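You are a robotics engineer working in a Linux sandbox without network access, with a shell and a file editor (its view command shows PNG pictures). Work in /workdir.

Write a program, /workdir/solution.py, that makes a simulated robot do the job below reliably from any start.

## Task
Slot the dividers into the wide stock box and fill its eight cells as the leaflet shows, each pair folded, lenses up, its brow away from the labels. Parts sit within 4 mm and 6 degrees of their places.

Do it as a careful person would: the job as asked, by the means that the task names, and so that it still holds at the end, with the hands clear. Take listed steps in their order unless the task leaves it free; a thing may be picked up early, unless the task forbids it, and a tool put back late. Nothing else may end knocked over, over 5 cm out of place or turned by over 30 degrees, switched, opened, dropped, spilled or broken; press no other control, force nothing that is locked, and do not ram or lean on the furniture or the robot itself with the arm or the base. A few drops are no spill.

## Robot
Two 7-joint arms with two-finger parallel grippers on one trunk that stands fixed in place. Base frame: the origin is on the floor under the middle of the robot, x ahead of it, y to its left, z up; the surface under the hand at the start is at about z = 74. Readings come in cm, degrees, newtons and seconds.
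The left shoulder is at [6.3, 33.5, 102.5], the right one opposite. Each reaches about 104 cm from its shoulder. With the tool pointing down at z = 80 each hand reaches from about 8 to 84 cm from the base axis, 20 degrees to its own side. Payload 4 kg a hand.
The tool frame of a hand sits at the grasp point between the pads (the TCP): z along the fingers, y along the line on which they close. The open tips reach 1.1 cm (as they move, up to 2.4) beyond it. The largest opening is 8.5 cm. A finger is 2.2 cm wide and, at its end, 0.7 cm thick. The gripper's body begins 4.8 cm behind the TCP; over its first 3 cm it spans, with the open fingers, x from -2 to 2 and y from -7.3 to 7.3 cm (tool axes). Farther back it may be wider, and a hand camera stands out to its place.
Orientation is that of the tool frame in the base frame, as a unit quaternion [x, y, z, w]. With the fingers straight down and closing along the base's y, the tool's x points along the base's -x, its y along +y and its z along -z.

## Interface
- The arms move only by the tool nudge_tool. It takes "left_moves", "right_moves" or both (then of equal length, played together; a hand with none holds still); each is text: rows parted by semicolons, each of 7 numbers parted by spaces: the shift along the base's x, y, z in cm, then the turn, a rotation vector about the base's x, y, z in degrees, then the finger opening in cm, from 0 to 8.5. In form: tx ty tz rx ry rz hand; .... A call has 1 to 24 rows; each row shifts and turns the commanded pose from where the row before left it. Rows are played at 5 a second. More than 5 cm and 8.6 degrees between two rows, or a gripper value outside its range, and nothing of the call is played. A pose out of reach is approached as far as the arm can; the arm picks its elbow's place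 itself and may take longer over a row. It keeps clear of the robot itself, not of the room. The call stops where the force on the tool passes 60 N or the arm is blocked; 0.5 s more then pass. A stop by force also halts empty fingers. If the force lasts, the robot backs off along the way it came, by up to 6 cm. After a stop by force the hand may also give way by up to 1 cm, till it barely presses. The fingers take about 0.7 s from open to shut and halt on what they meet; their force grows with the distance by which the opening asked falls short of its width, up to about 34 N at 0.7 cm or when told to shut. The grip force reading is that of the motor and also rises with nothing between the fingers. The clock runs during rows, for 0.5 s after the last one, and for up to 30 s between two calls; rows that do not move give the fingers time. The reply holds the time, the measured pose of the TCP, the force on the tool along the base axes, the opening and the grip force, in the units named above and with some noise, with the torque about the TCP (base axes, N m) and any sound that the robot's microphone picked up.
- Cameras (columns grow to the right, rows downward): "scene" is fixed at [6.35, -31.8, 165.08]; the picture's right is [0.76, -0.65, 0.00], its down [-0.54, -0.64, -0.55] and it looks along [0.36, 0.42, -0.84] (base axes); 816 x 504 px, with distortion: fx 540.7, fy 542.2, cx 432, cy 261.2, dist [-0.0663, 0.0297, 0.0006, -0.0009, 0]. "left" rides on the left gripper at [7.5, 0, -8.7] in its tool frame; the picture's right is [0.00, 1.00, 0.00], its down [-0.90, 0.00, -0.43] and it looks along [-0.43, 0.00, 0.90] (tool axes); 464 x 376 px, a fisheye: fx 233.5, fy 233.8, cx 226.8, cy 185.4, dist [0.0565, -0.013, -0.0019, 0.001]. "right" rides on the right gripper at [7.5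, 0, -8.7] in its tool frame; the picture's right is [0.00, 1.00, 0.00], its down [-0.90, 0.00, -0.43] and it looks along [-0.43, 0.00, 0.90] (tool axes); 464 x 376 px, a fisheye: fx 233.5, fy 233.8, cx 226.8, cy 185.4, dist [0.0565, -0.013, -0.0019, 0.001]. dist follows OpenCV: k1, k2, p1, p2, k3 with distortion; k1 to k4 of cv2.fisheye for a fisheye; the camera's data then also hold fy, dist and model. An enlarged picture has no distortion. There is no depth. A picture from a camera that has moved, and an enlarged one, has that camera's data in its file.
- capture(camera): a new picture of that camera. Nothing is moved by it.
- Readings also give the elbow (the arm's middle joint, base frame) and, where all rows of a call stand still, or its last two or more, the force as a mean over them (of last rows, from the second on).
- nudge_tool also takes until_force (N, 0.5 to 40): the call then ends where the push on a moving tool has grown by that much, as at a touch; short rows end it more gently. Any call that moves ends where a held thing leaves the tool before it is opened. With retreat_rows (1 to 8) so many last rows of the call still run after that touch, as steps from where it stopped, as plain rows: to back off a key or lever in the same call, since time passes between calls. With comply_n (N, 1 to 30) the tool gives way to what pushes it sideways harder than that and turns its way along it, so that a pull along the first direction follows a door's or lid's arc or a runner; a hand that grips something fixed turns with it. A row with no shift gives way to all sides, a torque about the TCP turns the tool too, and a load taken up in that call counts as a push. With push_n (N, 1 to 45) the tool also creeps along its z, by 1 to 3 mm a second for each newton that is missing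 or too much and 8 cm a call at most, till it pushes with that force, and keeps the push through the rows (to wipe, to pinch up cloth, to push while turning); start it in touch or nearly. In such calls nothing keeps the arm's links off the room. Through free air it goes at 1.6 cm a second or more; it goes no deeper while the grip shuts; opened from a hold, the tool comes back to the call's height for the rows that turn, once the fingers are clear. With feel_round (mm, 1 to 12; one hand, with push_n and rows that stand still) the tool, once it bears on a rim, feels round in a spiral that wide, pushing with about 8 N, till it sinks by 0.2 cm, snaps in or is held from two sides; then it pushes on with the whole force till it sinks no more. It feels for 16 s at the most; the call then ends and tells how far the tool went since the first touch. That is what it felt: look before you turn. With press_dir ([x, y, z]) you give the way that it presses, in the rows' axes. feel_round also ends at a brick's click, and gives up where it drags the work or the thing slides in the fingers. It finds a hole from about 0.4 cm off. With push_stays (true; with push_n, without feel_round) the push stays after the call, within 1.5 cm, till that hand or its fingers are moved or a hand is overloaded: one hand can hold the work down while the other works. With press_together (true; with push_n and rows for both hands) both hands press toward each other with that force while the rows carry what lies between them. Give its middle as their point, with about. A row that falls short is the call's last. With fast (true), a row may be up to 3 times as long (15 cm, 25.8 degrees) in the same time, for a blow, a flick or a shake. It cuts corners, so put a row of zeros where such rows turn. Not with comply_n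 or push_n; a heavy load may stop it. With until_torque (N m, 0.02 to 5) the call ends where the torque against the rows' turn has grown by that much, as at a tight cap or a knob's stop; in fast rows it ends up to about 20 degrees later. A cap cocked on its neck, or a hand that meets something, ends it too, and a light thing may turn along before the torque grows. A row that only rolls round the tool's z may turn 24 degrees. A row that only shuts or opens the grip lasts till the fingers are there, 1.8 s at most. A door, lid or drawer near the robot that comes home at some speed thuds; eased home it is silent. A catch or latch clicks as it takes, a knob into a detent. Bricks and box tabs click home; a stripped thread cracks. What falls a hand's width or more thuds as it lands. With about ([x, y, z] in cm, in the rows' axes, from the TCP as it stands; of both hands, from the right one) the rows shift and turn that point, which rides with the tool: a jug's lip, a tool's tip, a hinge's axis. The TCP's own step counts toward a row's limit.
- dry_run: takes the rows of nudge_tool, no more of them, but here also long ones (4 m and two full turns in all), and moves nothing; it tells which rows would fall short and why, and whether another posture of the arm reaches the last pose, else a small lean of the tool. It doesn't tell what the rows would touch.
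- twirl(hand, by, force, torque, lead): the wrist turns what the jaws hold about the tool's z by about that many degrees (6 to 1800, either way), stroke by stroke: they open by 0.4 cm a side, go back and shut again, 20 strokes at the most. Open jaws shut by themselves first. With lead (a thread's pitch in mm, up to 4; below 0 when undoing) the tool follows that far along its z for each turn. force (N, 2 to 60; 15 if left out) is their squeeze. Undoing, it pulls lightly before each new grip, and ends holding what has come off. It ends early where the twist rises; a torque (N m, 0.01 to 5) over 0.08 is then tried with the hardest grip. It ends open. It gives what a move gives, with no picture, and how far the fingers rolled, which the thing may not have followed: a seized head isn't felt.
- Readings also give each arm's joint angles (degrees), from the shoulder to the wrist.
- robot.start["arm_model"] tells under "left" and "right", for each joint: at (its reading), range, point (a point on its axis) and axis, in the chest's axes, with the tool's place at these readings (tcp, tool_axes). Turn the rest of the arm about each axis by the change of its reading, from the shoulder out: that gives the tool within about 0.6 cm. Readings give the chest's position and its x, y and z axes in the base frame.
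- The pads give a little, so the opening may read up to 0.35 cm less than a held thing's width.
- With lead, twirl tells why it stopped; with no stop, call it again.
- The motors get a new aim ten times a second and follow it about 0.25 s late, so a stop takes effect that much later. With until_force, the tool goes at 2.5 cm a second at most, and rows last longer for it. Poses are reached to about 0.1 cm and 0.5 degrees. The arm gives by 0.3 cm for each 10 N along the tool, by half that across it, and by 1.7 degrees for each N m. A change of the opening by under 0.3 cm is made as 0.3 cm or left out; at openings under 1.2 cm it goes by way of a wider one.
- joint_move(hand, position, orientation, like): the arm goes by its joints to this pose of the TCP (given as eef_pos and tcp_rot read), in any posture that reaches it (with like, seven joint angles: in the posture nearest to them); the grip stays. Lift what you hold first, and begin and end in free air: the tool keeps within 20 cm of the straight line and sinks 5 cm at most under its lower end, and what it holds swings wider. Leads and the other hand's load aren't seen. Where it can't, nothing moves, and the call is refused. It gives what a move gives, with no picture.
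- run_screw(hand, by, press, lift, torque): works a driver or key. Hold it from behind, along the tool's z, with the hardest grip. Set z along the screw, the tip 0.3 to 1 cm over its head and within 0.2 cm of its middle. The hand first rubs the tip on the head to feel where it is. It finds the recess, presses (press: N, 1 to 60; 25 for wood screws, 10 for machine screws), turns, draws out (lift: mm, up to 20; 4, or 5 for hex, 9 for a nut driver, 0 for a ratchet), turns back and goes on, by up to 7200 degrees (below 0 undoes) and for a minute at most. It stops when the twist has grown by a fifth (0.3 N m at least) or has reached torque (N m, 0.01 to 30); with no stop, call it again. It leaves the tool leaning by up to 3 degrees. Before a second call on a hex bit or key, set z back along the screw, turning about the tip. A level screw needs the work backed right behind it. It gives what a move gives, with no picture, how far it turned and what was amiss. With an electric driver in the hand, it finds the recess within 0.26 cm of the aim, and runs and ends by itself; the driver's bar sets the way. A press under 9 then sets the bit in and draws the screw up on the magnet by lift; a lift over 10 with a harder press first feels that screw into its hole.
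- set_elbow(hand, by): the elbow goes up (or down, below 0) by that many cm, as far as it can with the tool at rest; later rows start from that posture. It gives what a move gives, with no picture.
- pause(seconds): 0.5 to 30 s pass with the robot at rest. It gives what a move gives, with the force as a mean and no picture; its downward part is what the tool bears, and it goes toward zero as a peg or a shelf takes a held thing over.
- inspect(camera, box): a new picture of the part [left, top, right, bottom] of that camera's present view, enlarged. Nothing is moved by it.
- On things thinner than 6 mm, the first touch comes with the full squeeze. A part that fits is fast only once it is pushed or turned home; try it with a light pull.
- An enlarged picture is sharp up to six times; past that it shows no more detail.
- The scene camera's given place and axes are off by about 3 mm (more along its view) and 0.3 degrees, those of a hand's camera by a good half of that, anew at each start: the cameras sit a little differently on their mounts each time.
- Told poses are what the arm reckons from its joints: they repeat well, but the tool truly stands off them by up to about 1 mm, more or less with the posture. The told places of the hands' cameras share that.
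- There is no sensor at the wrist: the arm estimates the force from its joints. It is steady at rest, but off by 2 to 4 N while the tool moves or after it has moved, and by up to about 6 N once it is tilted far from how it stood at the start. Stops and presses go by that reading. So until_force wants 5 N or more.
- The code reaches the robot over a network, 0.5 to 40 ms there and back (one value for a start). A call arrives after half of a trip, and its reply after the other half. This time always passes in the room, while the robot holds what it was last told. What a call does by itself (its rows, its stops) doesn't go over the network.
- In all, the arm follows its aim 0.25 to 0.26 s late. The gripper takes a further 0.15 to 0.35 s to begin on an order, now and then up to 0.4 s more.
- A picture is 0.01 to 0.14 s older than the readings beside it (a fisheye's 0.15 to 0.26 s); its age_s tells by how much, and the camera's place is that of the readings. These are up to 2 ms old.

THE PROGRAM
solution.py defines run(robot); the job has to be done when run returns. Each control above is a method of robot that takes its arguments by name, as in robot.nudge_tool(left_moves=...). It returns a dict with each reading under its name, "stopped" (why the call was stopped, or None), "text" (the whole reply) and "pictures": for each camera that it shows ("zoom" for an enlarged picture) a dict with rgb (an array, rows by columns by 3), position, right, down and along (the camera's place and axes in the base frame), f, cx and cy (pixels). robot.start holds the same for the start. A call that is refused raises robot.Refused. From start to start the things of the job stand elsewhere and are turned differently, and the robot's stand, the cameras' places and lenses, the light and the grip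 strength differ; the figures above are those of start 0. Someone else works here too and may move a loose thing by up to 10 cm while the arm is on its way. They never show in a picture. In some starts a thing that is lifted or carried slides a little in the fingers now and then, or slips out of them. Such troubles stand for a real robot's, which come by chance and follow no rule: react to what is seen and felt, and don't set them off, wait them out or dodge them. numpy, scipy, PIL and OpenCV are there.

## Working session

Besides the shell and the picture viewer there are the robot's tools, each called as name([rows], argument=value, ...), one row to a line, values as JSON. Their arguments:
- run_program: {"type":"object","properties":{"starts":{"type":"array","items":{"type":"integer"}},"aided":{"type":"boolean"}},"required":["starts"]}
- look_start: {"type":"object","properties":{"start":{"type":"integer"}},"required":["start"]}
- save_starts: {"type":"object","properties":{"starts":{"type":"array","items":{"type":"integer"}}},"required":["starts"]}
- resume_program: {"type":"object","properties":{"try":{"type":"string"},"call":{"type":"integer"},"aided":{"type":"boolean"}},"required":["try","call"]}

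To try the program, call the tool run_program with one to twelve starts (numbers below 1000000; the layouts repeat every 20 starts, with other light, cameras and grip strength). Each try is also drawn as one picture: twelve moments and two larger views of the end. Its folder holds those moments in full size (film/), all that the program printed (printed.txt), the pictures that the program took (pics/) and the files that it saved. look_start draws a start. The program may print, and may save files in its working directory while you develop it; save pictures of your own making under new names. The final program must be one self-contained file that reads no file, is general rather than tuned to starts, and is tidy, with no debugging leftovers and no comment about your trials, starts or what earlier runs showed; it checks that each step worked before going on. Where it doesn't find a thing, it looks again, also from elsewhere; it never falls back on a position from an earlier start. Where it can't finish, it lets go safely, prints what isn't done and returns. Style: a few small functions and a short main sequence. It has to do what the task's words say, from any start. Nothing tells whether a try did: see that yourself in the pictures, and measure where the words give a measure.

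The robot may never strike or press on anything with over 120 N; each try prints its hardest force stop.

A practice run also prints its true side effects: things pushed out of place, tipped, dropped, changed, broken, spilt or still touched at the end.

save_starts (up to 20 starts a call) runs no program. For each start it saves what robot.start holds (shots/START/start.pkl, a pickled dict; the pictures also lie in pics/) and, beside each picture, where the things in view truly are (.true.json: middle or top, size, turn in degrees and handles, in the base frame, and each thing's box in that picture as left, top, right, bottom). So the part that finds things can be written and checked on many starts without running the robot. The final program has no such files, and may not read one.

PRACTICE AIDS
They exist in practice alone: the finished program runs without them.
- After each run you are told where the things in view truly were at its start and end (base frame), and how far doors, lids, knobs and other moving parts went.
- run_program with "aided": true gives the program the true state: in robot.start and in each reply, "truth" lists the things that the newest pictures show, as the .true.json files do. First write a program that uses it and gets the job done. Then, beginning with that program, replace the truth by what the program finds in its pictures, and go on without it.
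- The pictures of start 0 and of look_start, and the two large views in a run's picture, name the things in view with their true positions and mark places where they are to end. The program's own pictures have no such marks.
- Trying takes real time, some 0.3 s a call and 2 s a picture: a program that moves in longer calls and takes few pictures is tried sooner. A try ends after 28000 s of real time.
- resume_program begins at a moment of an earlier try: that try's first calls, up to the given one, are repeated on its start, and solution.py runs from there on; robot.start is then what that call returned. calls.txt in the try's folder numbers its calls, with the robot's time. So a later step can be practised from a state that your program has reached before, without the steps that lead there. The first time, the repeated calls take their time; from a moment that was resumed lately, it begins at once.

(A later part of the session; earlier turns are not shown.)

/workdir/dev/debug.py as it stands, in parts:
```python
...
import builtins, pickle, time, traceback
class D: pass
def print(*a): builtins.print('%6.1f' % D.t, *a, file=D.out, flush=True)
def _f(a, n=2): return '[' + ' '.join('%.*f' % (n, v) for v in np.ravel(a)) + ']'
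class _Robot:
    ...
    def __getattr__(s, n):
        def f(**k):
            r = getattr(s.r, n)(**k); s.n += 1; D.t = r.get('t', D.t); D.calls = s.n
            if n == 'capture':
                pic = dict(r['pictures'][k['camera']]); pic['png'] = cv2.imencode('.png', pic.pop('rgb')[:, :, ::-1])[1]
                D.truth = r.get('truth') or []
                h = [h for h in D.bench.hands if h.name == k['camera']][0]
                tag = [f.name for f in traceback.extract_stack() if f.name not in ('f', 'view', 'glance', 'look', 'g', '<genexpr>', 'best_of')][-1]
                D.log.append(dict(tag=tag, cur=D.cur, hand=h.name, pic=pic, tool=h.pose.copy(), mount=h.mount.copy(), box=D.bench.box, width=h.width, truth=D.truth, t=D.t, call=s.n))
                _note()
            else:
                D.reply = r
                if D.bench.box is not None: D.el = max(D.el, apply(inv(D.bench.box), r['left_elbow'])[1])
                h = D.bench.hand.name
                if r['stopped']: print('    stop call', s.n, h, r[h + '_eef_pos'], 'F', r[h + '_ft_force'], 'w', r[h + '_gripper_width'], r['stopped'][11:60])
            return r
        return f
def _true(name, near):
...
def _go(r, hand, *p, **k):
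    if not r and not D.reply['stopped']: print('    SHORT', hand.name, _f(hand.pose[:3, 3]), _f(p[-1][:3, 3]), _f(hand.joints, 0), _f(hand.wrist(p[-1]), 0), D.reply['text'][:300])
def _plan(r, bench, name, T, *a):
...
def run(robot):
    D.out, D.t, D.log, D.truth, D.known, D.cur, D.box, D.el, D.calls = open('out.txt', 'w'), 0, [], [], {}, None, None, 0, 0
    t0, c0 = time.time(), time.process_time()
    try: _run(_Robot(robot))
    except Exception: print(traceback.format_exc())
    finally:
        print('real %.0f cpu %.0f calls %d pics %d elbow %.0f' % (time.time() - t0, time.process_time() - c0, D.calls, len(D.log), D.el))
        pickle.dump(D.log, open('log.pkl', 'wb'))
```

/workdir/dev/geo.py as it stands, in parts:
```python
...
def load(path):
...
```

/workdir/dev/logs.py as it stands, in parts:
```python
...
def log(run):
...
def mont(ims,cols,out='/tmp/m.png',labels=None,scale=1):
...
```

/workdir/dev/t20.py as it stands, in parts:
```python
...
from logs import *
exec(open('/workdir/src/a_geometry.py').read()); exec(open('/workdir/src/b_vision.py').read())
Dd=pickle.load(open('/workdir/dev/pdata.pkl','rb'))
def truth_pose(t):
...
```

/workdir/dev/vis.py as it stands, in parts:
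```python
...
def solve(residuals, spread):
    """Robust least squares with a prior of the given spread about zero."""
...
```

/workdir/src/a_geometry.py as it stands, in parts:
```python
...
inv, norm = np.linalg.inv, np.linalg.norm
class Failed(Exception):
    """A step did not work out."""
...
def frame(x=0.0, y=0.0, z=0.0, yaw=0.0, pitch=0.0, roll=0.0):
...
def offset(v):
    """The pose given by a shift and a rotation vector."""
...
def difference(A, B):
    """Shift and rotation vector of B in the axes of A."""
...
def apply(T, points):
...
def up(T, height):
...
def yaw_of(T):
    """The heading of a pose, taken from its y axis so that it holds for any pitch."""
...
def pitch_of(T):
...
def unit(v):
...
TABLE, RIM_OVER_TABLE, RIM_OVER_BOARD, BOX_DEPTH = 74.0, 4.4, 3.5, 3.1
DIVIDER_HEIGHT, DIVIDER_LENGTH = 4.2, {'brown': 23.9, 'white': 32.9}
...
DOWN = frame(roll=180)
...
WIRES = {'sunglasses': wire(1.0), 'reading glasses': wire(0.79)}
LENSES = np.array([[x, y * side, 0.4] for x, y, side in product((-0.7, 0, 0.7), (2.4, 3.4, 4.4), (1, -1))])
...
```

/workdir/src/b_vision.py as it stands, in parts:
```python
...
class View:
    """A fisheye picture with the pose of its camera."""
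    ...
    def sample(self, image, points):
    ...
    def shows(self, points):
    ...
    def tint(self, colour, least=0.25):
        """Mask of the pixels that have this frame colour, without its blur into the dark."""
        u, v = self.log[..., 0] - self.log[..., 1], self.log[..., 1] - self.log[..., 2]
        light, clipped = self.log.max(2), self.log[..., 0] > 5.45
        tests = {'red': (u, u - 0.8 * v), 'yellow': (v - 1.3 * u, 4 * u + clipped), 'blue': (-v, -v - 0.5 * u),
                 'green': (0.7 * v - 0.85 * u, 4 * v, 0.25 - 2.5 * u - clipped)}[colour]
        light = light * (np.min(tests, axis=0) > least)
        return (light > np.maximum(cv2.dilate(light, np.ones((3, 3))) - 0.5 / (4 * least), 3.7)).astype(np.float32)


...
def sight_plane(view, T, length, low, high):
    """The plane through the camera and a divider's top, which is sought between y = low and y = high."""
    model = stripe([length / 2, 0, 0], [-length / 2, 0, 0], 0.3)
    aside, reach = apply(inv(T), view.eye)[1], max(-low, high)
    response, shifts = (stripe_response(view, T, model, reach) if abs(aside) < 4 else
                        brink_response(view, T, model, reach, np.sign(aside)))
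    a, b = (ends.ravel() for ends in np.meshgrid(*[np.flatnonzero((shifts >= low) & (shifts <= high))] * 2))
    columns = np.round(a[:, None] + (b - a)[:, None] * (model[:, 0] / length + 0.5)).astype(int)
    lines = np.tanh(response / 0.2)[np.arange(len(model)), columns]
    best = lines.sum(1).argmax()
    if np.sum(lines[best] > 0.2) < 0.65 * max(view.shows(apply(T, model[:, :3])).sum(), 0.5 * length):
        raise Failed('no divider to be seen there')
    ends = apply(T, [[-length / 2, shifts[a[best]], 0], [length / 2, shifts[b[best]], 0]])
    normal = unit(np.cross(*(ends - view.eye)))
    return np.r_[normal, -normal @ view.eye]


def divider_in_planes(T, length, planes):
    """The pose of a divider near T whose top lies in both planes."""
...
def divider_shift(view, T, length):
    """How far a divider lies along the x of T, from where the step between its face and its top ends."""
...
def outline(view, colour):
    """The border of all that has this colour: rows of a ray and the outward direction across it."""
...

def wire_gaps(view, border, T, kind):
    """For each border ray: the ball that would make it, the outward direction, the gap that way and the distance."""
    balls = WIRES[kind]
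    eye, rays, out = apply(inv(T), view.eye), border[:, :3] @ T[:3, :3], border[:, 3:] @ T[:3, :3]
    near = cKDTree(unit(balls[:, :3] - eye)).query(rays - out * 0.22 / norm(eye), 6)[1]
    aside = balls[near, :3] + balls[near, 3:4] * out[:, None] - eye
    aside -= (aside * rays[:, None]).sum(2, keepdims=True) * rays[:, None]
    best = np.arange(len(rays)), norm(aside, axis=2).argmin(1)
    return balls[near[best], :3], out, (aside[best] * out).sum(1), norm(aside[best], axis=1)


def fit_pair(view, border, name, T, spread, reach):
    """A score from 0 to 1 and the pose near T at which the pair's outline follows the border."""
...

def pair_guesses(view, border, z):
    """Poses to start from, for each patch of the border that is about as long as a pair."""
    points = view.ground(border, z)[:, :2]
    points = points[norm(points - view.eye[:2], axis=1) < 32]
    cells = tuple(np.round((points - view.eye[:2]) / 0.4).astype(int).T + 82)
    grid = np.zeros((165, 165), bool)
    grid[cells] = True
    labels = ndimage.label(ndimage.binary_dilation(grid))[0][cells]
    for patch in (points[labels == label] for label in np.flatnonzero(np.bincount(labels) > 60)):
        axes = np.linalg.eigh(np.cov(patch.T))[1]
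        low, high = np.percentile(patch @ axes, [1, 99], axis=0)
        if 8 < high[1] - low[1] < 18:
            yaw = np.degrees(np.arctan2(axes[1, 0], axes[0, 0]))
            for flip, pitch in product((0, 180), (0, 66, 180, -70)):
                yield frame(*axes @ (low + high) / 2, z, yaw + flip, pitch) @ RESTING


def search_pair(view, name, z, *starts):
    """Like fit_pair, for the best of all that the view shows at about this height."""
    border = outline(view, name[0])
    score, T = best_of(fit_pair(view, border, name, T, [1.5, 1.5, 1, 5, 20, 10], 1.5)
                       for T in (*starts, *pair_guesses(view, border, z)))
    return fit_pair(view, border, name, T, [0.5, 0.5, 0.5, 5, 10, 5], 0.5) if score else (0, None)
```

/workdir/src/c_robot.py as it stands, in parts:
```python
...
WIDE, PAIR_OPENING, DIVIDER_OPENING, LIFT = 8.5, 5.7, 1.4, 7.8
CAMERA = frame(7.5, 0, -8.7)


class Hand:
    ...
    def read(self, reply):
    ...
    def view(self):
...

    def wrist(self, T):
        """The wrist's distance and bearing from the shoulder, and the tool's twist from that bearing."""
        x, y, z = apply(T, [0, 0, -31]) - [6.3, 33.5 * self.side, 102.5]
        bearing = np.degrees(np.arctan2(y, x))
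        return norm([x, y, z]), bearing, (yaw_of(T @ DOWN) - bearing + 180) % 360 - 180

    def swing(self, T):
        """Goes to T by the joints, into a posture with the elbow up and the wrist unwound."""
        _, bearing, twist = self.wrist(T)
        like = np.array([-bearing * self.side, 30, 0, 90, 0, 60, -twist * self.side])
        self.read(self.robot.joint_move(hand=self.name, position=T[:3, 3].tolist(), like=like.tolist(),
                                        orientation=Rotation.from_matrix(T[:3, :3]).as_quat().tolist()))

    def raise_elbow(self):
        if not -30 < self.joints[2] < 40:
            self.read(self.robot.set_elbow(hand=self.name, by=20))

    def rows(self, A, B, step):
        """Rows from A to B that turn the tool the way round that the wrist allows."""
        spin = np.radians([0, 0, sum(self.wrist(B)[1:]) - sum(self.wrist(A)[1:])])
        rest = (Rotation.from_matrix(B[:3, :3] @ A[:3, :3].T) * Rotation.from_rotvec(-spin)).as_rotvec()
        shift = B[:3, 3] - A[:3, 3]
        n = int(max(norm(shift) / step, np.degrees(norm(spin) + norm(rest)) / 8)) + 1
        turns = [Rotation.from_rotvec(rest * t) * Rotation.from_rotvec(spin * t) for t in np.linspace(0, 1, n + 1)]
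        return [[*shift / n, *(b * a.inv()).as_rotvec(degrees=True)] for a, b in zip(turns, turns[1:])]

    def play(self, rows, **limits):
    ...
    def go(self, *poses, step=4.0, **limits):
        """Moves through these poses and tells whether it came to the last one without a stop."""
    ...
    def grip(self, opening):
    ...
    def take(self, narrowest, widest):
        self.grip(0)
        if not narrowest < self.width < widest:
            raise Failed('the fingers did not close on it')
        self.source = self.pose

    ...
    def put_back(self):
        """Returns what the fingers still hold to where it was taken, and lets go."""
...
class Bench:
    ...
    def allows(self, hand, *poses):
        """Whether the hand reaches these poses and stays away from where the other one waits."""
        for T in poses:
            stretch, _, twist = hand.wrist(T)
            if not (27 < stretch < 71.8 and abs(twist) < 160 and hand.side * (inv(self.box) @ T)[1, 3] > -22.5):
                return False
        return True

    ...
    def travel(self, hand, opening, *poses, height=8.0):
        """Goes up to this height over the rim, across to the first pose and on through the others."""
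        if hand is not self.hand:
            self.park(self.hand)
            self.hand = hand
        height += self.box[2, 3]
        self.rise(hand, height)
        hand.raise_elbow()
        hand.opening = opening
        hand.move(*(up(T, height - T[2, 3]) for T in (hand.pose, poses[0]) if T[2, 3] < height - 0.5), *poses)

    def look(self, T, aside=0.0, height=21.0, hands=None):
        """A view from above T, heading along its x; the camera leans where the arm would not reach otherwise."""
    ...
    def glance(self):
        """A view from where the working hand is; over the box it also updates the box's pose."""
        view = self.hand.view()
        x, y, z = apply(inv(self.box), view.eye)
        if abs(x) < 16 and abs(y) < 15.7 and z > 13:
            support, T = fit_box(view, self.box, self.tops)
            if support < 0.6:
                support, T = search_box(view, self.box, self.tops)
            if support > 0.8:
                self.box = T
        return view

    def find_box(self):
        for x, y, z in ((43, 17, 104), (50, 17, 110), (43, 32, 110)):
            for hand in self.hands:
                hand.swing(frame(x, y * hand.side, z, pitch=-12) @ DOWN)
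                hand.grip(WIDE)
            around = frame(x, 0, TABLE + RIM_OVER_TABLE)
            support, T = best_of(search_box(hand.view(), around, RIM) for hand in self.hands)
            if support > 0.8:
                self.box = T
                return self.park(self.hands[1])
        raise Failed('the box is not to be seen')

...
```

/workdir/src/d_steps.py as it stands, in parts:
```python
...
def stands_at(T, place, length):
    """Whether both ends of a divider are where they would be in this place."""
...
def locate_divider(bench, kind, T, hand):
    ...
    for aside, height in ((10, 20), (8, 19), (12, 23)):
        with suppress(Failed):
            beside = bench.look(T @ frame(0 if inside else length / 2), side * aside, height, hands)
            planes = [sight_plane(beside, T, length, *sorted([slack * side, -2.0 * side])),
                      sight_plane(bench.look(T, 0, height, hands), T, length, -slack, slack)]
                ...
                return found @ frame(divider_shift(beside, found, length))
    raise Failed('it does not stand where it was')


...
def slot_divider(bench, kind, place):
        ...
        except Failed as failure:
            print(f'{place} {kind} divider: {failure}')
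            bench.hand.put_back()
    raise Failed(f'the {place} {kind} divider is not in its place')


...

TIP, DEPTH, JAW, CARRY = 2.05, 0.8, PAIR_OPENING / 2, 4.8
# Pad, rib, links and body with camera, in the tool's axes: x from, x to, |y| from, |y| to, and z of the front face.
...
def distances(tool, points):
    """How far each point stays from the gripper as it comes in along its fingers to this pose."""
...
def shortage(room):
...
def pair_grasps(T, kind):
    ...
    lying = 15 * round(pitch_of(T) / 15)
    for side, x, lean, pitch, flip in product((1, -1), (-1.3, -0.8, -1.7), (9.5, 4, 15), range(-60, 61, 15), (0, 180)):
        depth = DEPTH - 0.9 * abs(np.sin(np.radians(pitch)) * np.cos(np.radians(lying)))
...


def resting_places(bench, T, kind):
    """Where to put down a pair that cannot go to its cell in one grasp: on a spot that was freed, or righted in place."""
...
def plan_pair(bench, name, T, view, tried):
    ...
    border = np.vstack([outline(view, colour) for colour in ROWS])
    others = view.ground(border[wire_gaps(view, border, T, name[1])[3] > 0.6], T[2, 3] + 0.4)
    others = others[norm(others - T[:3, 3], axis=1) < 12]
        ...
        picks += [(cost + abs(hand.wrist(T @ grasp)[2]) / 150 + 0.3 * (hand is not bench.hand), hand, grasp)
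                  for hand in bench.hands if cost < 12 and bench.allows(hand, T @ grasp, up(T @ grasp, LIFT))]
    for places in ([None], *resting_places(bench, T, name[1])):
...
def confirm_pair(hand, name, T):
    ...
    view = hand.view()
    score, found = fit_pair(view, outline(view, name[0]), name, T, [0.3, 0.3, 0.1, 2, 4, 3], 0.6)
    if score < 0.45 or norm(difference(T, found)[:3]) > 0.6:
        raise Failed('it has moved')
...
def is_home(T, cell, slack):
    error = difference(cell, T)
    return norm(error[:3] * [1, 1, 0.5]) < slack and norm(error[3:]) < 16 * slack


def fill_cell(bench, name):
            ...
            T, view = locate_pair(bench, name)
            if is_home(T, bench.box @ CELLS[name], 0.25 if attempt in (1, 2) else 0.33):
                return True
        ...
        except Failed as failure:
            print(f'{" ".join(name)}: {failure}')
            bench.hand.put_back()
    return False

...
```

View /tmp/m.png

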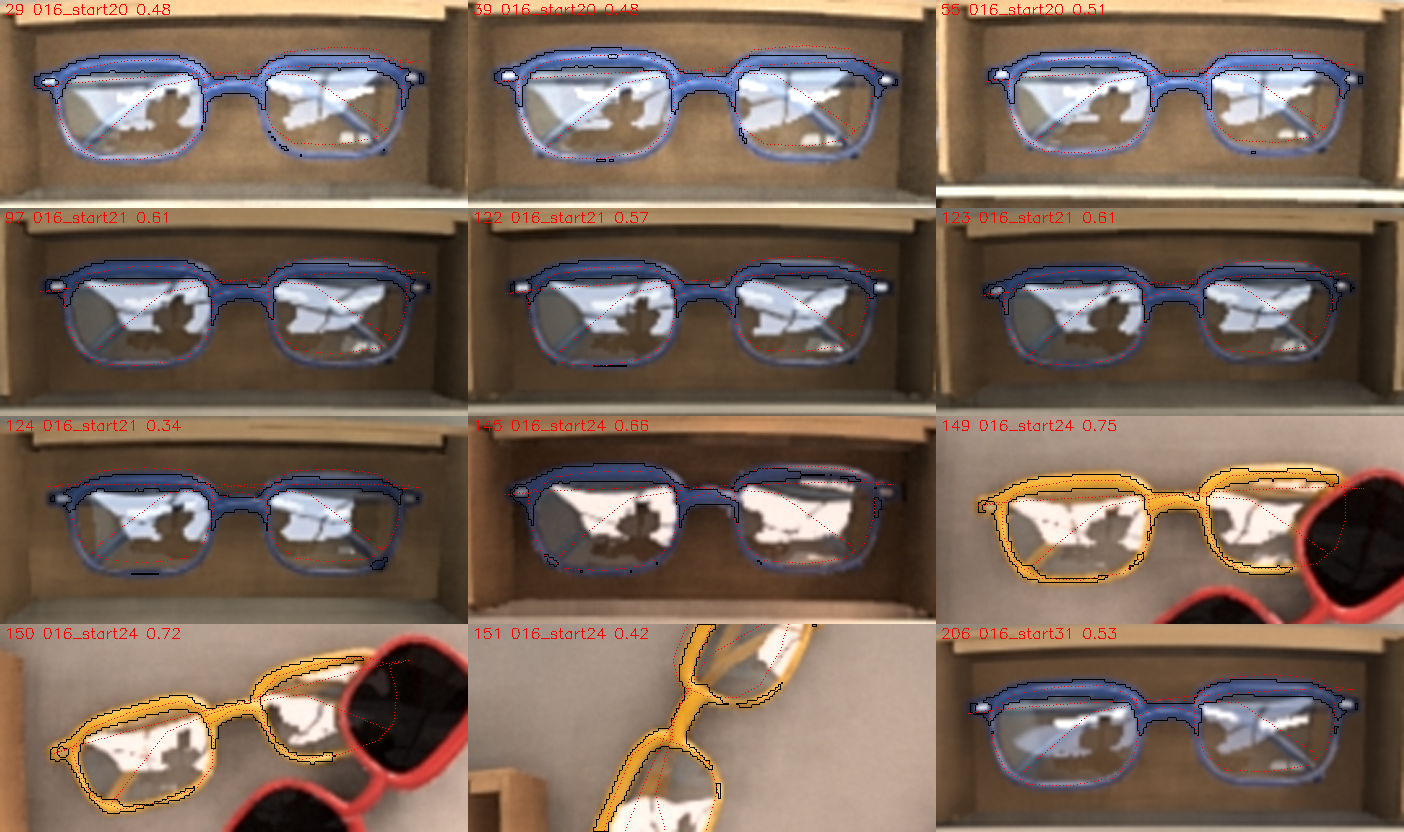

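```bash
cd /workdir; cat > dev/cdata.py <<'EOF'
# collect close looks at pairs with the truth
import sys; sys.path.insert(0,'/workdir/dev')
from logs import *
out=[]
for run in sys.argv[2:]:
    L=log(run); n={}
    for i,e in enumerate(L):
        if e['tag'] not in('confirm_pair','set_pair_down'): continue
        for t in e['truth']:
            if t['name']==e['cur'] and t['tilt']<7:
                k=(t['name'],e['tag'],t['centre'][2]>76.5); n[k]=n.get(k,0)+1
                if n[k]<=2: out.append(dict(run=run,i=i,tag=e['tag'],pic=e['pic'],cam=e['tool']@e['mount'],box=e['box'],t=t))
pickle.dump(out,open(sys.argv[1],'wb')); print(len(out))
EOF
python dev/cdata.py dev/cdata.pkl 016_start20 016_start21 016_start24 016_start31
cat > dev/t24.py <<'EOF'
import sys; sys.path.insert(0,'/workdir/dev')
from t20 import *
rows={}
for k,d in enumerate(pickle.load(open('/workdir/dev/cdata.pkl','rb'))):
    t=d['t']
    v=View(d['pic'],d['cam']); T=truth_pose(t); c,kind=t['name'].split(' ',1); b=outline(v,c)
    s,F=fit_pair(v,b,(c,kind),T@frame(.1,.1,0,1,3),[.3,.3,.1,2,4,3] if d['tag']=='confirm_pair' else [.5,.3,.5,5,15,5],.6)
    rows.setdefault((d['tag'][:7],c,kind[:3]),[]).append(np.r_[s,difference(T,F)])
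np.set_printoptions(precision=2,suppress=True,linewidth=200)
for k in sorted(rows):
    r=np.array(rows[k]); print(k,len(r),'min s %.2f'%r[:,0].min(),'mean',r[:,1:].mean(0),'absmax',abs(r[:,1:]).max(0))
EOF
python dev/t24.py
python - <<'EOF'
p='/workdir/src/b_vision.py'; s=open(p).read()
s=s.replace("""        light, clipped = self.log.max(2), self.log[..., 0] > 5.45
        tests = {'red': (u, u - 0.8 * v), 'yellow': (v - 1.3 * u, 4 * u + clipped), 'blue': (-v, -v - 0.5 * u),
""","""        light, clipped, cool = self.log.max(2), self.log[..., 0] > 5.45, 0.4 * cv2.blur(v, (41, 41)).clip(0) - v
        tests = {'red': (u, u - 0.8 * v), 'yellow': (v - 1.3 * u, 4 * u + clipped), 'blue': (cool, cool - 0.3 * u),
""")
s=s.replace("""    balls = WIRES[kind]
    eye, rays, out = apply(inv(T), view.eye), border[:, :3] @ T[:3, :3], border[:, 3:] @ T[:3, :3]
""","""    eye, rays, out = apply(inv(T), view.eye), border[:, :3] @ T[:3, :3], border[:, 3:] @ T[:3, :3]
    balls = WIRES[kind]
    if eye[2] > 3:
        x, y, _ = (eye + (balls[:, :3] - eye) * (eye[2] - 0.4) / (eye[2] - balls[:, 2:3])).T
        balls = balls[(balls[:, 4] > 0) | (abs(x) > balls[:, 0].max()) | (abs(y) > 6) | (abs(y) < 0.9)]
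""")
open(p,'w').write(s)
EOF
echo; python dev/t24.py; python dev/t22.py
```

```text
136
('confirm', 'blue', 'rea') 12 min s 0.51 mean [ 0.01 -0.   -0.   -0.19  0.99 -0.22] absmax [0.09 0.1  0.06 0.73 6.11 2.06]
('confirm', 'blue', 'sun') 8 min s 0.88 mean [-0.    0.07 -0.   -0.54 -0.08  0.19] absmax [0.1  0.17 0.04 1.21 1.06 1.16]
('confirm', 'green', 'rea') 12 min s 0.32 mean [-0.01  0.04  0.02 -0.31  0.3  -0.09] absmax [0.14 0.11 0.09 0.82 2.57 0.91]
('confirm', 'green', 'sun') 12 min s 0.36 mean [-0.03  0.03  0.04 -0.55  0.45  0.37] absmax [0.13 0.14 0.1  1.16 2.51 1.49]
('confirm', 'red', 'rea') 10 min s 0.35 mean [-0.06  0.04  0.04 -0.2  -0.22  0.02] absmax [0.22 0.17 0.09 0.54 1.36 0.57]
('confirm', 'red', 'sun') 14 min s 0.41 mean [-0.04  0.05  0.05 -0.53 -0.41  0.02] absmax [0.19 0.18 0.19 1.17 2.13 2.1 ]
('confirm', 'yellow', 'rea') 12 min s 0.73 mean [ 0.01  0.04 -0.02 -0.1   0.29 -0.01] absmax [0.13 0.35 0.1  0.6  2.31 1.31]
('confirm', 'yellow', 'sun') 14 min s 0.50 mean [-0.02  0.02  0.04 -0.35 -0.5  -0.06] absmax [0.11 0.13 0.11 0.86 1.28 0.83]
('set_pai', 'blue', 'rea') 5 min s 0.91 mean [-0.03  0.04 -0.02 -0.57 -0.03 -0.05] absmax [0.09 0.17 0.11 1.49 1.51 0.85]
('set_pai', 'blue', 'sun') 3 min s 0.91 mean [-0.    0.03  0.08 -0.45  0.76 -0.18] absmax [0.04 0.09 0.09 0.98 2.32 0.36]
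('set_pai', 'green', 'rea') 5 min s 0.86 mean [ 0.02  0.03  0.01 -0.   -0.4  -0.11] absmax [0.06 0.07 0.11 1.14 0.82 0.7 ]
('set_pai', 'green', 'sun') 7 min s 0.90 mean [ 0.03  0.04  0.08 -0.78  1.    0.18] absmax [0.24 0.18 0.15 2.18 3.24 0.59]
('set_pai', 'red', 'rea') 4 min s 0.83 mean [-0.02  0.04  0.   -0.01 -0.53  0.02] absmax [0.18 0.08 0.02 0.75 1.22 0.84]
('set_pai', 'red', 'sun') 6 min s 0.92 mean [ 0.04  0.04  0.11 -0.15  2.32 -0.21] absmax [0.08 0.1  0.18 0.98 4.09 0.54]
('set_pai', 'yellow', 'rea') 5 min s 0.86 mean [ 0.05  0.04  0.06 -0.07  0.96 -0.37] absmax [0.09 0.11 0.1  1.05 3.26 0.84]
('set_pai', 'yellow', 'sun') 7 min s 0.90 mean [ 0.1   0.05  0.12 -0.48  2.5   0.24] absmax [0.18 0.13 0.21 1.28 5.08 0.67]

('confirm', 'blue', 'rea') 12 min s 0.55 mean [ 0.01 -0.   -0.01 -0.38  0.54 -0.  ] absmax [0.12 0.1  0.09 0.94 4.74 0.96]
('confirm', 'blue', 'sun') 8 min s 0.89 mean [-0.    0.08 -0.   -0.54 -0.21  0.21] absmax [0.1  0.18 0.04 1.1  1.2  0.94]
('confirm', 'green', 'rea') 12 min s 0.32 mean [ 0.01  0.03  0.02 -0.46 -0.17  0.08] absmax [0.14 0.08 0.08 0.7  2.27 1.5 ]
('confirm', 'green', 'sun') 12 min s 0.36 mean [-0.03  0.03  0.05 -0.57  0.11  0.41] absmax [0.13 0.14 0.1  1.14 2.51 1.49]
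('confirm', 'red', 'rea') 10 min s 0.33 mean [-0.06  0.03  0.03 -0.31 -0.5   0.18] absmax [0.19 0.14 0.08 0.81 2.16 0.66]
('confirm', 'red', 'sun') 14 min s 0.41 mean [-0.04  0.05  0.05 -0.52 -0.52 -0.  ] absmax [0.2  0.17 0.19 1.17 1.97 2.17]
('confirm', 'yellow', 'rea') 12 min s 0.69 mean [ 0.01  0.04 -0.02 -0.33  0.05  0.29] absmax [0.13 0.37 0.11 0.98 1.28 1.13]
('confirm', 'yellow', 'sun') 14 min s 0.50 mean [-0.02  0.02  0.04 -0.46 -0.86  0.08] absmax [0.1  0.13 0.1  0.92 2.63 0.48]
('set_pai', 'blue', 'rea') 5 min s 0.84 mean [-0.03  0.04 -0.01 -0.77 -0.35  0.11] absmax [0.09 0.12 0.1  1.35 1.87 0.59]
('set_pai', 'blue', 'sun') 3 min s 0.89 mean [ 0.01  0.04  0.09 -0.5   0.41 -0.08] absmax [0.05 0.09 0.1  1.03 2.41 0.34]
('set_pai', 'green', 'rea') 5 min s 0.78 mean [ 0.03  0.02  0.02 -0.36 -1.19  0.06] absmax [0.08 0.05 0.11 0.47 1.77 0.53]
('set_pai', 'green', 'sun') 7 min s 0.87 mean [ 0.03  0.04  0.09 -0.87  0.73  0.34] absmax [0.24 0.18 0.15 2.27 3.16 0.67]
('set_pai', 'red', 'rea') 4 min s 0.75 mean [ 0.    0.04  0.03 -0.18 -1.69  0.06] absmax [0.16 0.1  0.06 0.65 2.16 0.23]
('set_pai', 'red', 'sun') 6 min s 0.91 mean [ 0.04  0.04  0.12 -0.28  1.52  0.05] absmax [0.08 0.11 0.19 1.   3.16 0.42]
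('set_pai', 'yellow', 'rea') 5 min s 0.75 mean [ 0.05  0.04  0.07 -0.22  0.31 -0.42] absmax [0.12 0.09 0.14 1.25 3.65 0.6 ]
('set_pai', 'yellow', 'sun') 7 min s 0.88 mean [ 0.09  0.05  0.12 -0.55  2.11  0.38] absmax [0.18 0.13 0.21 1.28 4.08 0.66]
('blue', 'rea', False) 4
   min [ 0.84 -0.01 -0.07 -0.05 -0.46 -3.61 -0.19  0.8  -0.01 -0.07 -0.12  1.  ]
   max [0.89 0.04 0.06 0.08 1.06 0.43 0.12 0.87 0.03 0.04 0.09 1.02]
('blue', 'rea', True) 18
   min [ 0.85 -0.17 -0.27 -0.01 -1.94 -2.13 -0.65  0.82 -0.14 -0.3  -0.48  0.92]
   max [0.89 0.09 0.2  0.31 1.25 3.83 0.5  0.89 0.08 0.17 0.49 1.01]
('blue', 'sun', False) 13
   min [ 0.9  -0.09 -0.1  -0.14 -1.76 -7.85 -0.3   0.9  -0.11 -0.11 -0.38  0.98]
   max [ 0.93  0.05  0.16  0.09 -0.05  1.96  0.27  0.93  0.06  0.16  0.28  1.01]
('blue', 'sun', True) 5
   min [ 0.88 -0.07 -0.08 -0.23 -0.86 -4.78 -0.25  0.87 -0.1  -0.07 -0.3   0.95]
   max [ 0.91  0.1   0.06 -0.03  0.12 -2.19  0.37  0.9   0.06  0.06  0.37  1.01]
('green', 'rea', False) 4
   min [ 0.83 -0.   -0.04  0.02 -1.05 -4.64 -0.07  0.75 -0.01 -0.04 -0.01  0.99]
   max [ 0.91  0.11  0.08  0.13  0.38 -1.09  0.33  0.86  0.09  0.07  0.36  1.07]
('green', 'rea', True) 8
   min [ 0.85 -0.13 -0.11  0.05 -0.3  -2.66 -0.74  0.84 -0.12 -0.11 -0.79  0.91]
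   max [0.9  0.11 0.1  0.3  1.68 0.1  0.29 0.89 0.1  0.08 0.3  0.99]
('green', 'sun', False) 11
   min [ 0.91 -0.06 -0.03 -0.12 -1.18 -7.   -0.61  0.9  -0.09 -0.02 -0.59  0.98]
   max [ 0.94  0.07  0.11  0.18  0.03 -2.87  0.25  0.93  0.05  0.1   0.32  1.  ]
('green', 'sun', True) 29
   min [ 0.88 -0.14 -0.07  0.05 -0.96 -6.02 -0.63  0.87 -0.16 -0.09 -0.7   0.92]
   max [ 0.92  0.12  0.26  0.28  1.26 -3.03  0.65  0.91  0.11  0.23  0.61  1.01]
('red', 'rea', False) 10
   min [ 0.75 -0.14 -0.11  0.11 -0.68 -8.87 -0.51  0.6  -0.09 -0.17 -0.77  0.95]
   max [ 0.91  0.12  0.1   0.39  1.34 -1.64  0.5   0.84  0.1   0.08  0.51  1.08]
('red', 'rea', True) 6
   min [ 0.87 -0.13 -0.05  0.19 -0.28 -3.09 -0.21  0.78 -0.13 -0.08 -0.14  0.91]
   max [0.91 0.08 0.17 0.31 1.59 0.37 0.55 0.85 0.08 0.16 0.56 0.97]
('red', 'sun', False) 14
   min [ 0.88 -0.17 -0.01 -0.07 -5.47 -8.36 -0.45  0.86 -0.21 -0.03 -0.49  0.99]
   max [ 0.93  0.05  0.23  0.34 -0.04 -4.01  0.55  0.93  0.02  0.22  0.4   1.02]
('red', 'sun', True) 34
   min [ 0.88 -0.16 -0.04  0.1  -0.8  -5.79 -0.66  0.86 -0.19 -0.05 -0.55  0.95]
   max [0.92 0.08 0.23 0.41 0.68 0.98 0.46 0.92 0.06 0.2  0.52 1.01]
('yellow', 'rea', False) 6
   min [ 0.74 -0.07 -0.14 -0.45 -0.65 -1.51 -0.16  0.72 -0.05 -0.15 -0.11  0.95]
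   max [0.91 0.08 0.22 0.17 8.06 2.93 0.61 0.88 0.08 0.12 0.46 1.01]
('yellow', 'rea', True) 7
   min [ 0.75 -0.1  -0.09  0.22 -2.34 -2.03 -0.67  0.75 -0.07 -0.1  -0.38  0.89]
   max [0.89 0.02 0.18 0.58 3.28 1.37 0.35 0.85 0.05 0.16 0.64 1.03]
('yellow', 'sun', False) 7
   min [ 0.9  -0.09 -0.07 -0.09 -1.13 -4.94 -0.03  0.9  -0.1  -0.08 -0.13  0.97]
   max [ 0.93  0.03  0.16  0.23 -0.   -1.21  0.29  0.92  0.01  0.15  0.26  1.01]
('yellow', 'sun', True) 20
   min [ 0.8  -0.18 -0.03 -0.01 -0.23 -6.92 -1.15  0.78 -0.19 -0.06 -1.09  0.94]
   max [ 0.89  0.15  0.21  0.46  2.56 -2.86  0.57  0.87  0.14  0.16  0.58  1.02]
```

```bash
cd /workdir; cp src/b_vision.py /tmp/b_hide.py; python - <<'EOF'
p='/workdir/src/b_vision.py'; s=open(p).read()
a=s.index("    if eye[2] > 3:"); b=s.index("    near = cKDTree")
s=s[:a]+s[b:]
open(p,'w').write(s)
EOF
python dev/t22.py | grep -A2 rea; python - <<'EOF'
import sys; sys.path.insert(0,'/workdir/dev')
from t20 import *
ims=[];lab=[]
for k,d in enumerate(pickle.load(open('/workdir/dev/cdata.pkl','rb'))):
    t=d['t']
    v=View(d['pic'],d['cam']); T=truth_pose(t); c,kind=t['name'].split(' ',1); b=outline(v,c)
    s,F=fit_pair(v,b,(c,kind),T@frame(.1,.1,0,1,3),[.3,.3,.1,2,4,3] if d['tag']=='confirm_pair' else [.5,.3,.5,5,15,5],.6)
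    if s<0.6: ims.append(d['pic']['rgb']); lab.append('%s %d %.2f'%(d['run'],d['i'],s))
print(len(ims)); mont(ims[:8],4,labels=lab,scale=.7)
EOF
```

```text
('blue', 'rea', False) 4
   min [ 0.87 -0.02 -0.08  0.    0.11 -0.77 -0.04  0.87 -0.01 -0.07 -0.03  0.97]
   max [0.91 0.03 0.05 0.08 1.26 1.3  0.11 0.91 0.03 0.04 0.07 0.99]
('blue', 'rea', True) 18
   min [  0.77  -0.16  -0.28  -0.03  -1.62 -14.49  -0.63   0.35  -0.12  -0.3   -0.48   0.91]
   max [0.9  0.17 0.2  0.27 1.99 2.02 1.62 0.89 0.27 0.21 3.34 1.13]
--
('green', 'rea', False) 4
   min [ 0.89 -0.01 -0.04  0.    0.36 -2.44  0.03  0.88 -0.01 -0.03 -0.11  0.97]
   max [ 0.93  0.1   0.1   0.13  1.43 -1.48  0.3   0.93  0.09  0.12  0.21  1.  ]
('green', 'rea', True) 8
   min [ 0.86 -0.13 -0.12  0.01 -0.36 -3.8  -0.77  0.85 -0.13 -0.11 -0.8   0.88]
   max [0.91 0.12 0.1  0.3  1.25 2.13 0.25 0.9  0.1  0.08 0.25 0.98]
--
('red', 'rea', False) 10
   min [ 0.85 -0.1  -0.1   0.14 -1.78 -3.98 -0.4   0.84 -0.11 -0.14 -0.36  0.95]
   max [0.92 0.11 0.1  0.46 1.81 1.11 0.56 0.92 0.13 0.1  0.42 1.01]
('red', 'rea', True) 6
   min [ 0.91 -0.15 -0.05  0.22 -0.59  0.92 -0.24  0.9  -0.13 -0.08 -0.24  0.89]
   max [0.93 0.05 0.16 0.33 1.21 3.34 0.5  0.91 0.07 0.16 0.52 0.96]
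--
('yellow', 'rea', False) 6
   min [  0.71  -0.06  -0.16   0.03  -5.68 -11.29  -0.15   0.42  -0.05  -0.15  -0.11   0.93]
   max [0.92 0.06 0.13 0.76 1.31 3.34 1.24 0.92 0.26 0.13 5.37 1.02]
('yellow', 'rea', True) 7
   min [ 0.76 -0.08 -0.09  0.25 -1.85 -8.5  -0.66  0.76 -0.08 -0.09 -0.45  0.88]
   max [0.9  0.04 0.17 0.6  3.1  1.27 0.27 0.89 0.07 0.15 0.52 1.02]
10
```

View /tmp/m.png

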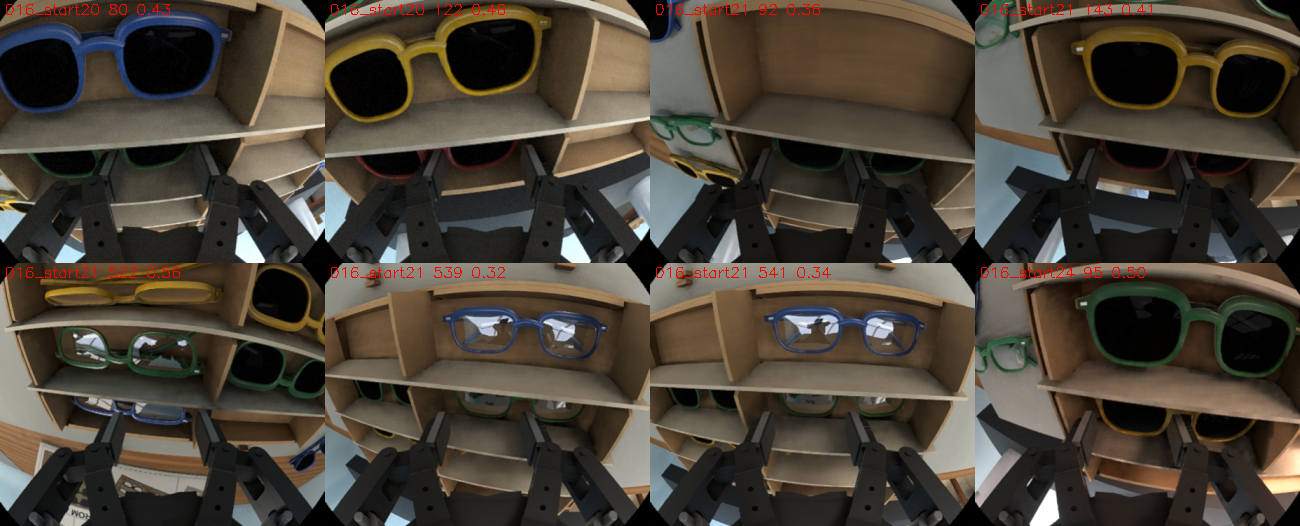

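```bash
cd /workdir; python - <<'EOF'
p='/workdir/src/b_vision.py'; s=open(p).read()
a=s.index("def wire_gaps("); b=s.index("def pair_guesses")
s=s[:a]+'''def wire_gaps(view, border, T, balls):
    """For each border ray: the ball that would make it, the outward direction, the gap that way and the distance."""
    eye, rays, out = apply(inv(T), view.eye), border[:, :3] @ T[:3, :3], border[:, 3:] @ T[:3, :3]
    near = cKDTree(unit(balls[:, :3] - eye)).query(rays - out * 0.22 / norm(eye), 6)[1]
    aside = balls[near, :3] + balls[near, 3:4] * out[:, None] - eye
    aside -= (aside * rays[:, None]).sum(2, keepdims=True) * rays[:, None]
    best = np.arange(len(rays)), norm(aside, axis=2).argmin(1)
    return balls[near[best], :3], out, (aside[best] * out).sum(1), norm(aside[best], axis=1)


def unhidden(balls, eye):
    """The balls of a pair without those of the temples that lie behind its lenses."""
    if eye[2] < 3:
        return balls
    x, y, _ = (eye + (balls[:, :3] - eye) * (eye[2] - 0.4) / (eye[2] - balls[:, 2:3])).T
    return balls[(balls[:, 4] > 0) | (abs(x) > balls[:, 0].max()) | (abs(y) > 6) | (abs(y) < 0.9)]


def fit_pair(view, border, name, T, spread, reach):
    """A score from 0 to 1 and the pose near T at which the pair's outline follows the border."""
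    border = border[wire_gaps(view, border, T, WIRES[name[1]])[3] < 1.5 * reach]
    if len(border) < 60:
        return 0, T
    border, balls = border[::len(border) // 500 + 1], unhidden(WIRES[name[1]], apply(inv(T), view.eye))
    v, prior = np.zeros(6), np.diag(np.array(spread, float) ** -2)
    for near in np.maximum(reach * 0.8 ** np.arange(14), 0.2):
        points, out, gap, distance = wire_gaps(view, border, T @ offset(v), balls)
        slope = np.c_[out, np.radians(np.cross(points, out))]
        weight = 200 / len(border) / near ** 2 / (1 + (distance / near) ** 4)
        v -= 1.3 * np.linalg.solve(prior + slope.T @ (slope * weight[:, None]), prior @ v + slope.T @ (gap * weight))
    return pair_score(view, border, name, T @ offset(v)), T @ offset(v)


def pair_score(view, border, name, T):
    """How well a pair of this colour and kind at T explains the picture; lenses down needs clear evidence."""
    (colour, kind), balls = name, WIRES[name[1]]
    explained = np.mean(np.exp(-(wire_gaps(view, border, T, balls)[3] / 0.25) ** 2))
    front = apply(T, balls[balls[:, 4] > 0, :3])
    covered = view.sample(view.tint(colour, 0.1), front)
    covered = covered.sum() / max(np.maximum(view.shows(front), covered).sum(), 0.6 * len(front))
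    dark = np.mean(view.sample(view.log, apply(T, LENSES)).max(1) < 3.9)
    doubt = 0.4 if abs(unit(view.eye - T[:3, 3]) @ T[:3, 2]) > 0.5 else 0.8
    return explained * covered * (1 if (dark > 0.3) == (kind == 'sunglasses') else doubt) * (1 if T[2, 2] > -0.5 else 0.85)


'''+s[b:]
s=s.replace("""    return fit_pair(view, border, name, T, [0.5, 0.5, 0.5, 5, 10, 5], 0.5) if score else (0, None)
""","""    if not score:
        return 0, None
    level = abs(pitch_of(T)) < 17
    T = T @ frame(pitch=-pitch_of(T) * level)
    return fit_pair(view, border, name, T, [0.5, 0.5, 0.5, 3, 0.5 if level else 10, 5], 0.5)
""")
s=s.replace("""    best = lines.sum(1).argmax()
""","""    best = (lines.sum(1) * np.where(np.maximum(abs(shifts[a]), abs(shifts[b])) < 0.45, 1, 0.6)).argmax()
""")
s=s.replace('''which is sought between y = low and y = high."""''','''sought from y = low to high, by preference at T."""''')
open(p,'w').write(s)

p='/workdir/src/c_robot.py'; s=open(p).read()
a=s.index("    def wrist(self, T):"); b=s.index("    def rows(self")
s=s[:a]+'''    def wrist(self, T):
        """The wrist's distance and bearing from the shoulder, the tool's twist from that bearing, and its bend."""
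        x, y, z = apply(T, [0, 0, -31]) - [6.3, 33.5 * self.side, 102.5]
        stretch, bearing = norm([x, y, z]), np.degrees(np.arctan2(y, x))
        droop = np.arccos(np.clip((stretch ** 2 + FOREARM ** 2 - UPPER_ARM ** 2) / (2 * stretch * FOREARM), -1, 1))
        ahead, aside, above = T[:3, 2] @ frame(yaw=bearing, pitch=np.degrees(droop - np.arcsin(z / stretch)))[:3, :3]
        bend = np.degrees(np.arccos(ahead)) * (1 if -above > 0.5 * abs(aside) else -1)
        return stretch, bearing, (yaw_of(T @ DOWN) - bearing + 180) % 360 - 180, bend

    def swing(self, T):
        """Goes to T by the joints, into a posture with the elbow up and the wrist unwound."""
        _, bearing, twist, _ = self.wrist(T)
        like = np.array([-bearing * self.side, 30, 0, 90, 0, 60, -twist * self.side])
        self.read(self.robot.joint_move(hand=self.name, position=T[:3, 3].tolist(), like=like.tolist(),
                                        orientation=Rotation.from_matrix(T[:3, :3]).as_quat().tolist()))

    def straighten(self):
        """Brings the arm back to that posture where it has drifted."""
        if self.joints[5] < 0:
            high = frame(*self.pose[:2, 3], TABLE + 30, yaw_of(self.pose @ DOWN), -15) @ DOWN
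            self.go(up(self.pose, high[2, 3] - self.pose[2, 3]))
            self.swing(high)
        elif not -30 < self.joints[2] < 40:
            self.read(self.robot.set_elbow(hand=self.name, by=20))

'''+s[b:]
s=s.replace("sum(self.wrist(B)[1:]) - sum(self.wrist(A)[1:])","sum(self.wrist(B)[1:3]) - sum(self.wrist(A)[1:3])")
s=s.replace("CAMERA = frame(7.5, 0, -8.7)\n","CAMERA, UPPER_ARM, FOREARM = frame(7.5, 0, -8.7), 42.1, 31.4\n")
s=s.replace("hand.raise_elbow()","hand.straighten()")
s=s.replace("""            stretch, _, twist = hand.wrist(T)
            if not (27 < stretch < 71.8 and abs(twist) < 160 and hand.side * (inv(self.box) @ T)[1, 3] > -22.5):
""","""            (stretch, _, twist, bend), outward = hand.wrist(T), hand.side * (inv(self.box) @ T)[1, 3]
            if not (27 < stretch < 71.8 and abs(twist) < 160 and 15 < bend < 112 and outward > -22.5):
""")
s=s.replace("""        self.grip(0)
        if not narrowest < self.width < widest:
            raise Failed""","""        opening = self.opening
        self.grip(0)
        if not narrowest < self.width < widest:
            self.grip(opening)
            raise Failed""")
s=s.replace("            if support < 0.6:\n","            if support < 0.6 and z > 18:\n")
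open(p,'w').write(s)

p='/workdir/src/d_steps.py'; s=open(p).read()
old=s[s.index("            planes = [sight_plane(beside, T"):s.index("    raise Failed('it does not stand where it was')")]
s=s.replace(old,'''            over = sight_plane(bench.look(T, 0, height, hands), T, length, -slack, slack)
            top = bench.box[2, 3] + DIVIDER_HEIGHT - (BOX_DEPTH if inside else RIM_OVER_BOARD)
            level = divider_in_planes(T, length, [over, (0, 0, 1, -top)])
            found = divider_in_planes(T, length, [over, sight_plane(beside, level, length, *sorted([0.6 * side, -2 * side]))])
            if inside:
                return found
            if -1.5 < found[2, 3] - top < 2.5:
                found = level if stands_at(found, level, length) else found
                return found @ frame(divider_shift(beside, found, length))
''')
s=s.replace("TIP, DEPTH, JAW, CARRY = 2.05, 0.8,","TIP, DEPTH, JAW, CARRY = 2.05, 1.0,")
old=s[s.index("    for side, x, lean, pitch, flip in product"):s.index("def resting_places")]
s=s.replace(old,'''    for side, x, lean, pitch, flip in product((1, -1), (-1.3, -0.8, -1.7), (7.5, 3), range(-60, 61, 15), (0, 180)):
        depth = DEPTH - (7.5 - lean) / 25 - 0.9 * abs(np.sin(np.radians(pitch)) * np.cos(np.radians(lying)))
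        grasp = (frame(x, 3.4 * side, 0.45, roll=lean * side) @ frame(pitch=pitch - lying) @ frame(yaw=flip) @
                 DOWN @ frame(z=depth - TIP))
        room = (distances(grasp, WIRES[kind][:, :3]) - WIRES[kind][:, 3]).min()
        yield shortage(room + 0.15) + 0.6 * (x != -1.3) + (lean != 7.5) + 0.7 * (side < 0), grasp


''')
s=s.replace("wire_gaps(view, border, T, name[1])[3]","wire_gaps(view, border, T, WIRES[name[1]])[3]")
s=s.replace("bench.allows(hand, T @ grasp, up(T @ grasp, LIFT))]","bench.allows(hand, T @ grasp @ frame(z=-7), T @ grasp, up(T @ grasp, LIFT))]")
s=s.replace("[0.3, 0.3, 0.1, 2, 4, 3], 0.6)\n    if score < 0.45 or norm(difference(T, found)[:3]) > 0.6:","[0.3, 0.3, 0.25, 2, 4, 3], 0.6)\n    if score < 0.28 or norm(difference(T, found)[:3]) > 0.8:")
s=s.replace("""    error = difference(cell, T)
    return norm(error[:3] * [1, 1, 0.5]) < slack and norm(error[3:]) < 16 * slack
""","""    x, y, z, roll, pitch, yaw = difference(cell, T)
    return norm([x, y]) < slack and abs(yaw) < 13 * slack and abs(z) < 0.9 and norm([roll, pitch]) < 7
""")
s=s.replace("0.25 if attempt in (1, 2) else 0.33):","0.31 if attempt == 1 else 0.37):")
s=s.replace("""            print(f'{" ".join(name)}: {failure}')
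            bench.hand.put_back()
""","""            print(f'{" ".join(name)}: {failure}')
            bench.recover()
""").replace("""            print(f'{place} {kind} divider: {failure}')
            bench.hand.put_back()
""","""            print(f'{place} {kind} divider: {failure}')
            bench.recover()
""")
open(p,'w').write(s)
p='/workdir/src/c_robot.py'; s=open(p).read()
s=s.replace('''    def find_box(self):''','''    def recover(self):
        """Frees the hand after a step that failed, and sees whether the box was pushed."""
        self.hand.put_back()
        with suppress(Failed):
            self.look(self.box, height=24)

    def find_box(self):''')
open(p,'w').write(s)

p='/workdir/dev/debug.py'; s=open(p).read()
s=s.replace(", D.reply['text'][:300])",")")
s=s.replace("class D: pass","class D: pass\nclass Cap(BaseException): pass")
s=s.replace("            r = getattr(s.r, n)(**k); s.n += 1;","            if D.t > D.cap: raise Cap()\n            r = getattr(s.r, n)(**k); s.n += 1;")
s=s.replace("    except Exception: print(traceback.format_exc())","    except Cap: print('TIME CAP')\n    except Exception: print(traceback.format_exc())")
s=s.replace("    t0, c0 = time.time()","    D.cap, D.J = 1000, []\n    t0, c0 = time.time()")
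s=s.replace("                h = D.bench.hand.name\n","                h = D.bench.hand.name\n                D.J.append((s.n, D.t, h, r[h + '_eef_pos'], r[h + '_tcp_rot'], r[h + '_joint angles'], r[h + '_elbow'], r[h + '_ft_force']))\n                if n != 'nudge_tool' and D.t > 20: print('   ', n, h, _f(D.bench.hand.joints, 0), '->', _f(r[h + '_joint angles'], 0))\n")
s=s.replace("        pickle.dump(D.log, open('log.pkl', 'wb'))","        pickle.dump(D.log, open('log.pkl', 'wb')); pickle.dump(D.J, open('joints.pkl', 'wb'))")
open(p,'w').write(s)
EOF
dev/build.sh debug; cat dev/t18.py; ls dev; sed -n 1,40p dev/t16.py
```

```text
1066 solution.py
import sys; sys.path.insert(0,'/workdir/dev'); sys.path.insert(0,'/workdir')
from logs import *
exec(open('/workdir/src/a_geometry.py').read()); exec(open('/workdir/src/b_vision.py').read())
prof=[]
for run in sys.argv[1:]:
    L=log(run); print(run)
    for i,e in enumerate(L):
        if e['tag']!='locate_divider': continue
        v=View(e['pic'],e['tool']@e['mount']); kind=e['cur'].split()[0]; Ln=DIVIDER_LENGTH[kind]
        hd=yaw_of(e['tool']@DOWN)
        for t in e['truth']:
            if t['name']!=kind+' divider' or t['tilt']>0.5: continue
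            T=frame(*t['centre'][:2],t['foot_top_z'][1],hd+(t['yaw']-hd+90)%180-90)
            x,y,z=apply(inv(T),v.eye)
            if not 7.5<abs(y)<12.5: continue
            side=np.sign(y); ends=apply(T,[[-Ln/2,0,0],[Ln/2,0,0]]); 
            try: pl=sight_plane(v,T,Ln,-0.45,0.45); r=((ends@pl[:3]+pl[3])/pl[2]).round(2)
            except Failed: r='FAIL'
            sh=''
            if x>Ln/2-7 and t['foot_top_z'][1]>79.3: continue
            if x>Ln/2-7:
                if not isinstance(r,str): T=divider_in_planes(T,Ln,[pl,(0,0,1,-T[2,3]+0.12)])
                try: sh='%.2f'%divider_shift(v,T,Ln)
                except Failed: sh='FAIL'
                xs, face = np.arange(-7, 7, STEP), 0.15 * side
                points = [[(Ln / 2 + shift, face * (depth > 0), -depth) for depth in (0,0,0.4,0.8,1.2)] for shift in xs]
                colour = ndimage.median_filter(v.sample(v.log, apply(T, points)),(101,1,1))
                prof.append((kind,xs,norm(ndimage.gaussian_filter1d(colour, 2, axis=0, order=1), axis=2).mean(1) * 10))
            if isinstance(r,str) or abs(r).max()>0.65 or sh=='FAIL' or (sh and abs(float(sh))>0.2): print(i,kind,e['hand'][0],'top',t['foot_top_z'][1],'eye %.1f %.1f'%(x,y),r,sh)
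print(len(prof))
aided.py
brief.sh
build.sh
cal.pkl
cdata.pkl
cdata.py
core.py
debug.py
dv.py
e1.py
gdata.pkl
gdata.py
geo.py
gl.py
gmodel.pkl
gmodel2.pkl
lib0.py
logs.py
mont.py
pdata.pkl
pdata.py
s1.py
s2.py
show.py
t1.py
t10.py
t11.py
t12.py
t13.py
t14.py
t15.py
t16.py
t17.py
t18.py
t19.py
t2.py
t20.py
t21.py
t22.py
t23.py
t24.py
t3.py
t4.py
t5.py
t6.py
t7.py
t8.py
t9.py
vis.py
import sys; sys.path.insert(0,'/workdir/dev'); sys.path.insert(0,'/workdir')
from logs import *
exec(open('/workdir/src/a_geometry.py').read()); exec(open('/workdir/src/b_vision.py').read())
L=log(sys.argv[1]); ims=[]
tb=None
idx=[int(a) for a in sys.argv[2:]]
for i,e in enumerate(L):
    b=[t for t in e['truth'] if t['name']=='wide stock box']
    if b: tb=frame(*b[0]['centre'][:2],78.4,(b[0]['yaw']+45)%90-45)
    if i not in idx: continue
    v=View(e['pic'],e['tool']@e['mount']); S=2
    im=cv2.resize(e['pic']['rgb'],None,fx=S,fy=S,interpolation=cv2.INTER_CUBIC)
    s,T=fit_box(v,tb)
    print(i,'from truth',round(s,2),difference(tb,T).round(2))
    s,T2=fit_box(v,e['box'])
    print(i,'from est',round(s,2),difference(tb,T2).round(2))
    for TT,c in ((tb,(0,255,0)),(T2,(255,0,0))):
        for p in v.project(apply(TT,RIM[:,:3])): cv2.circle(im,tuple(np.round((p+0.5)*S-0.5).astype(int)),1,c,-1)
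    ims.append(im)
mont(ims,2)
```

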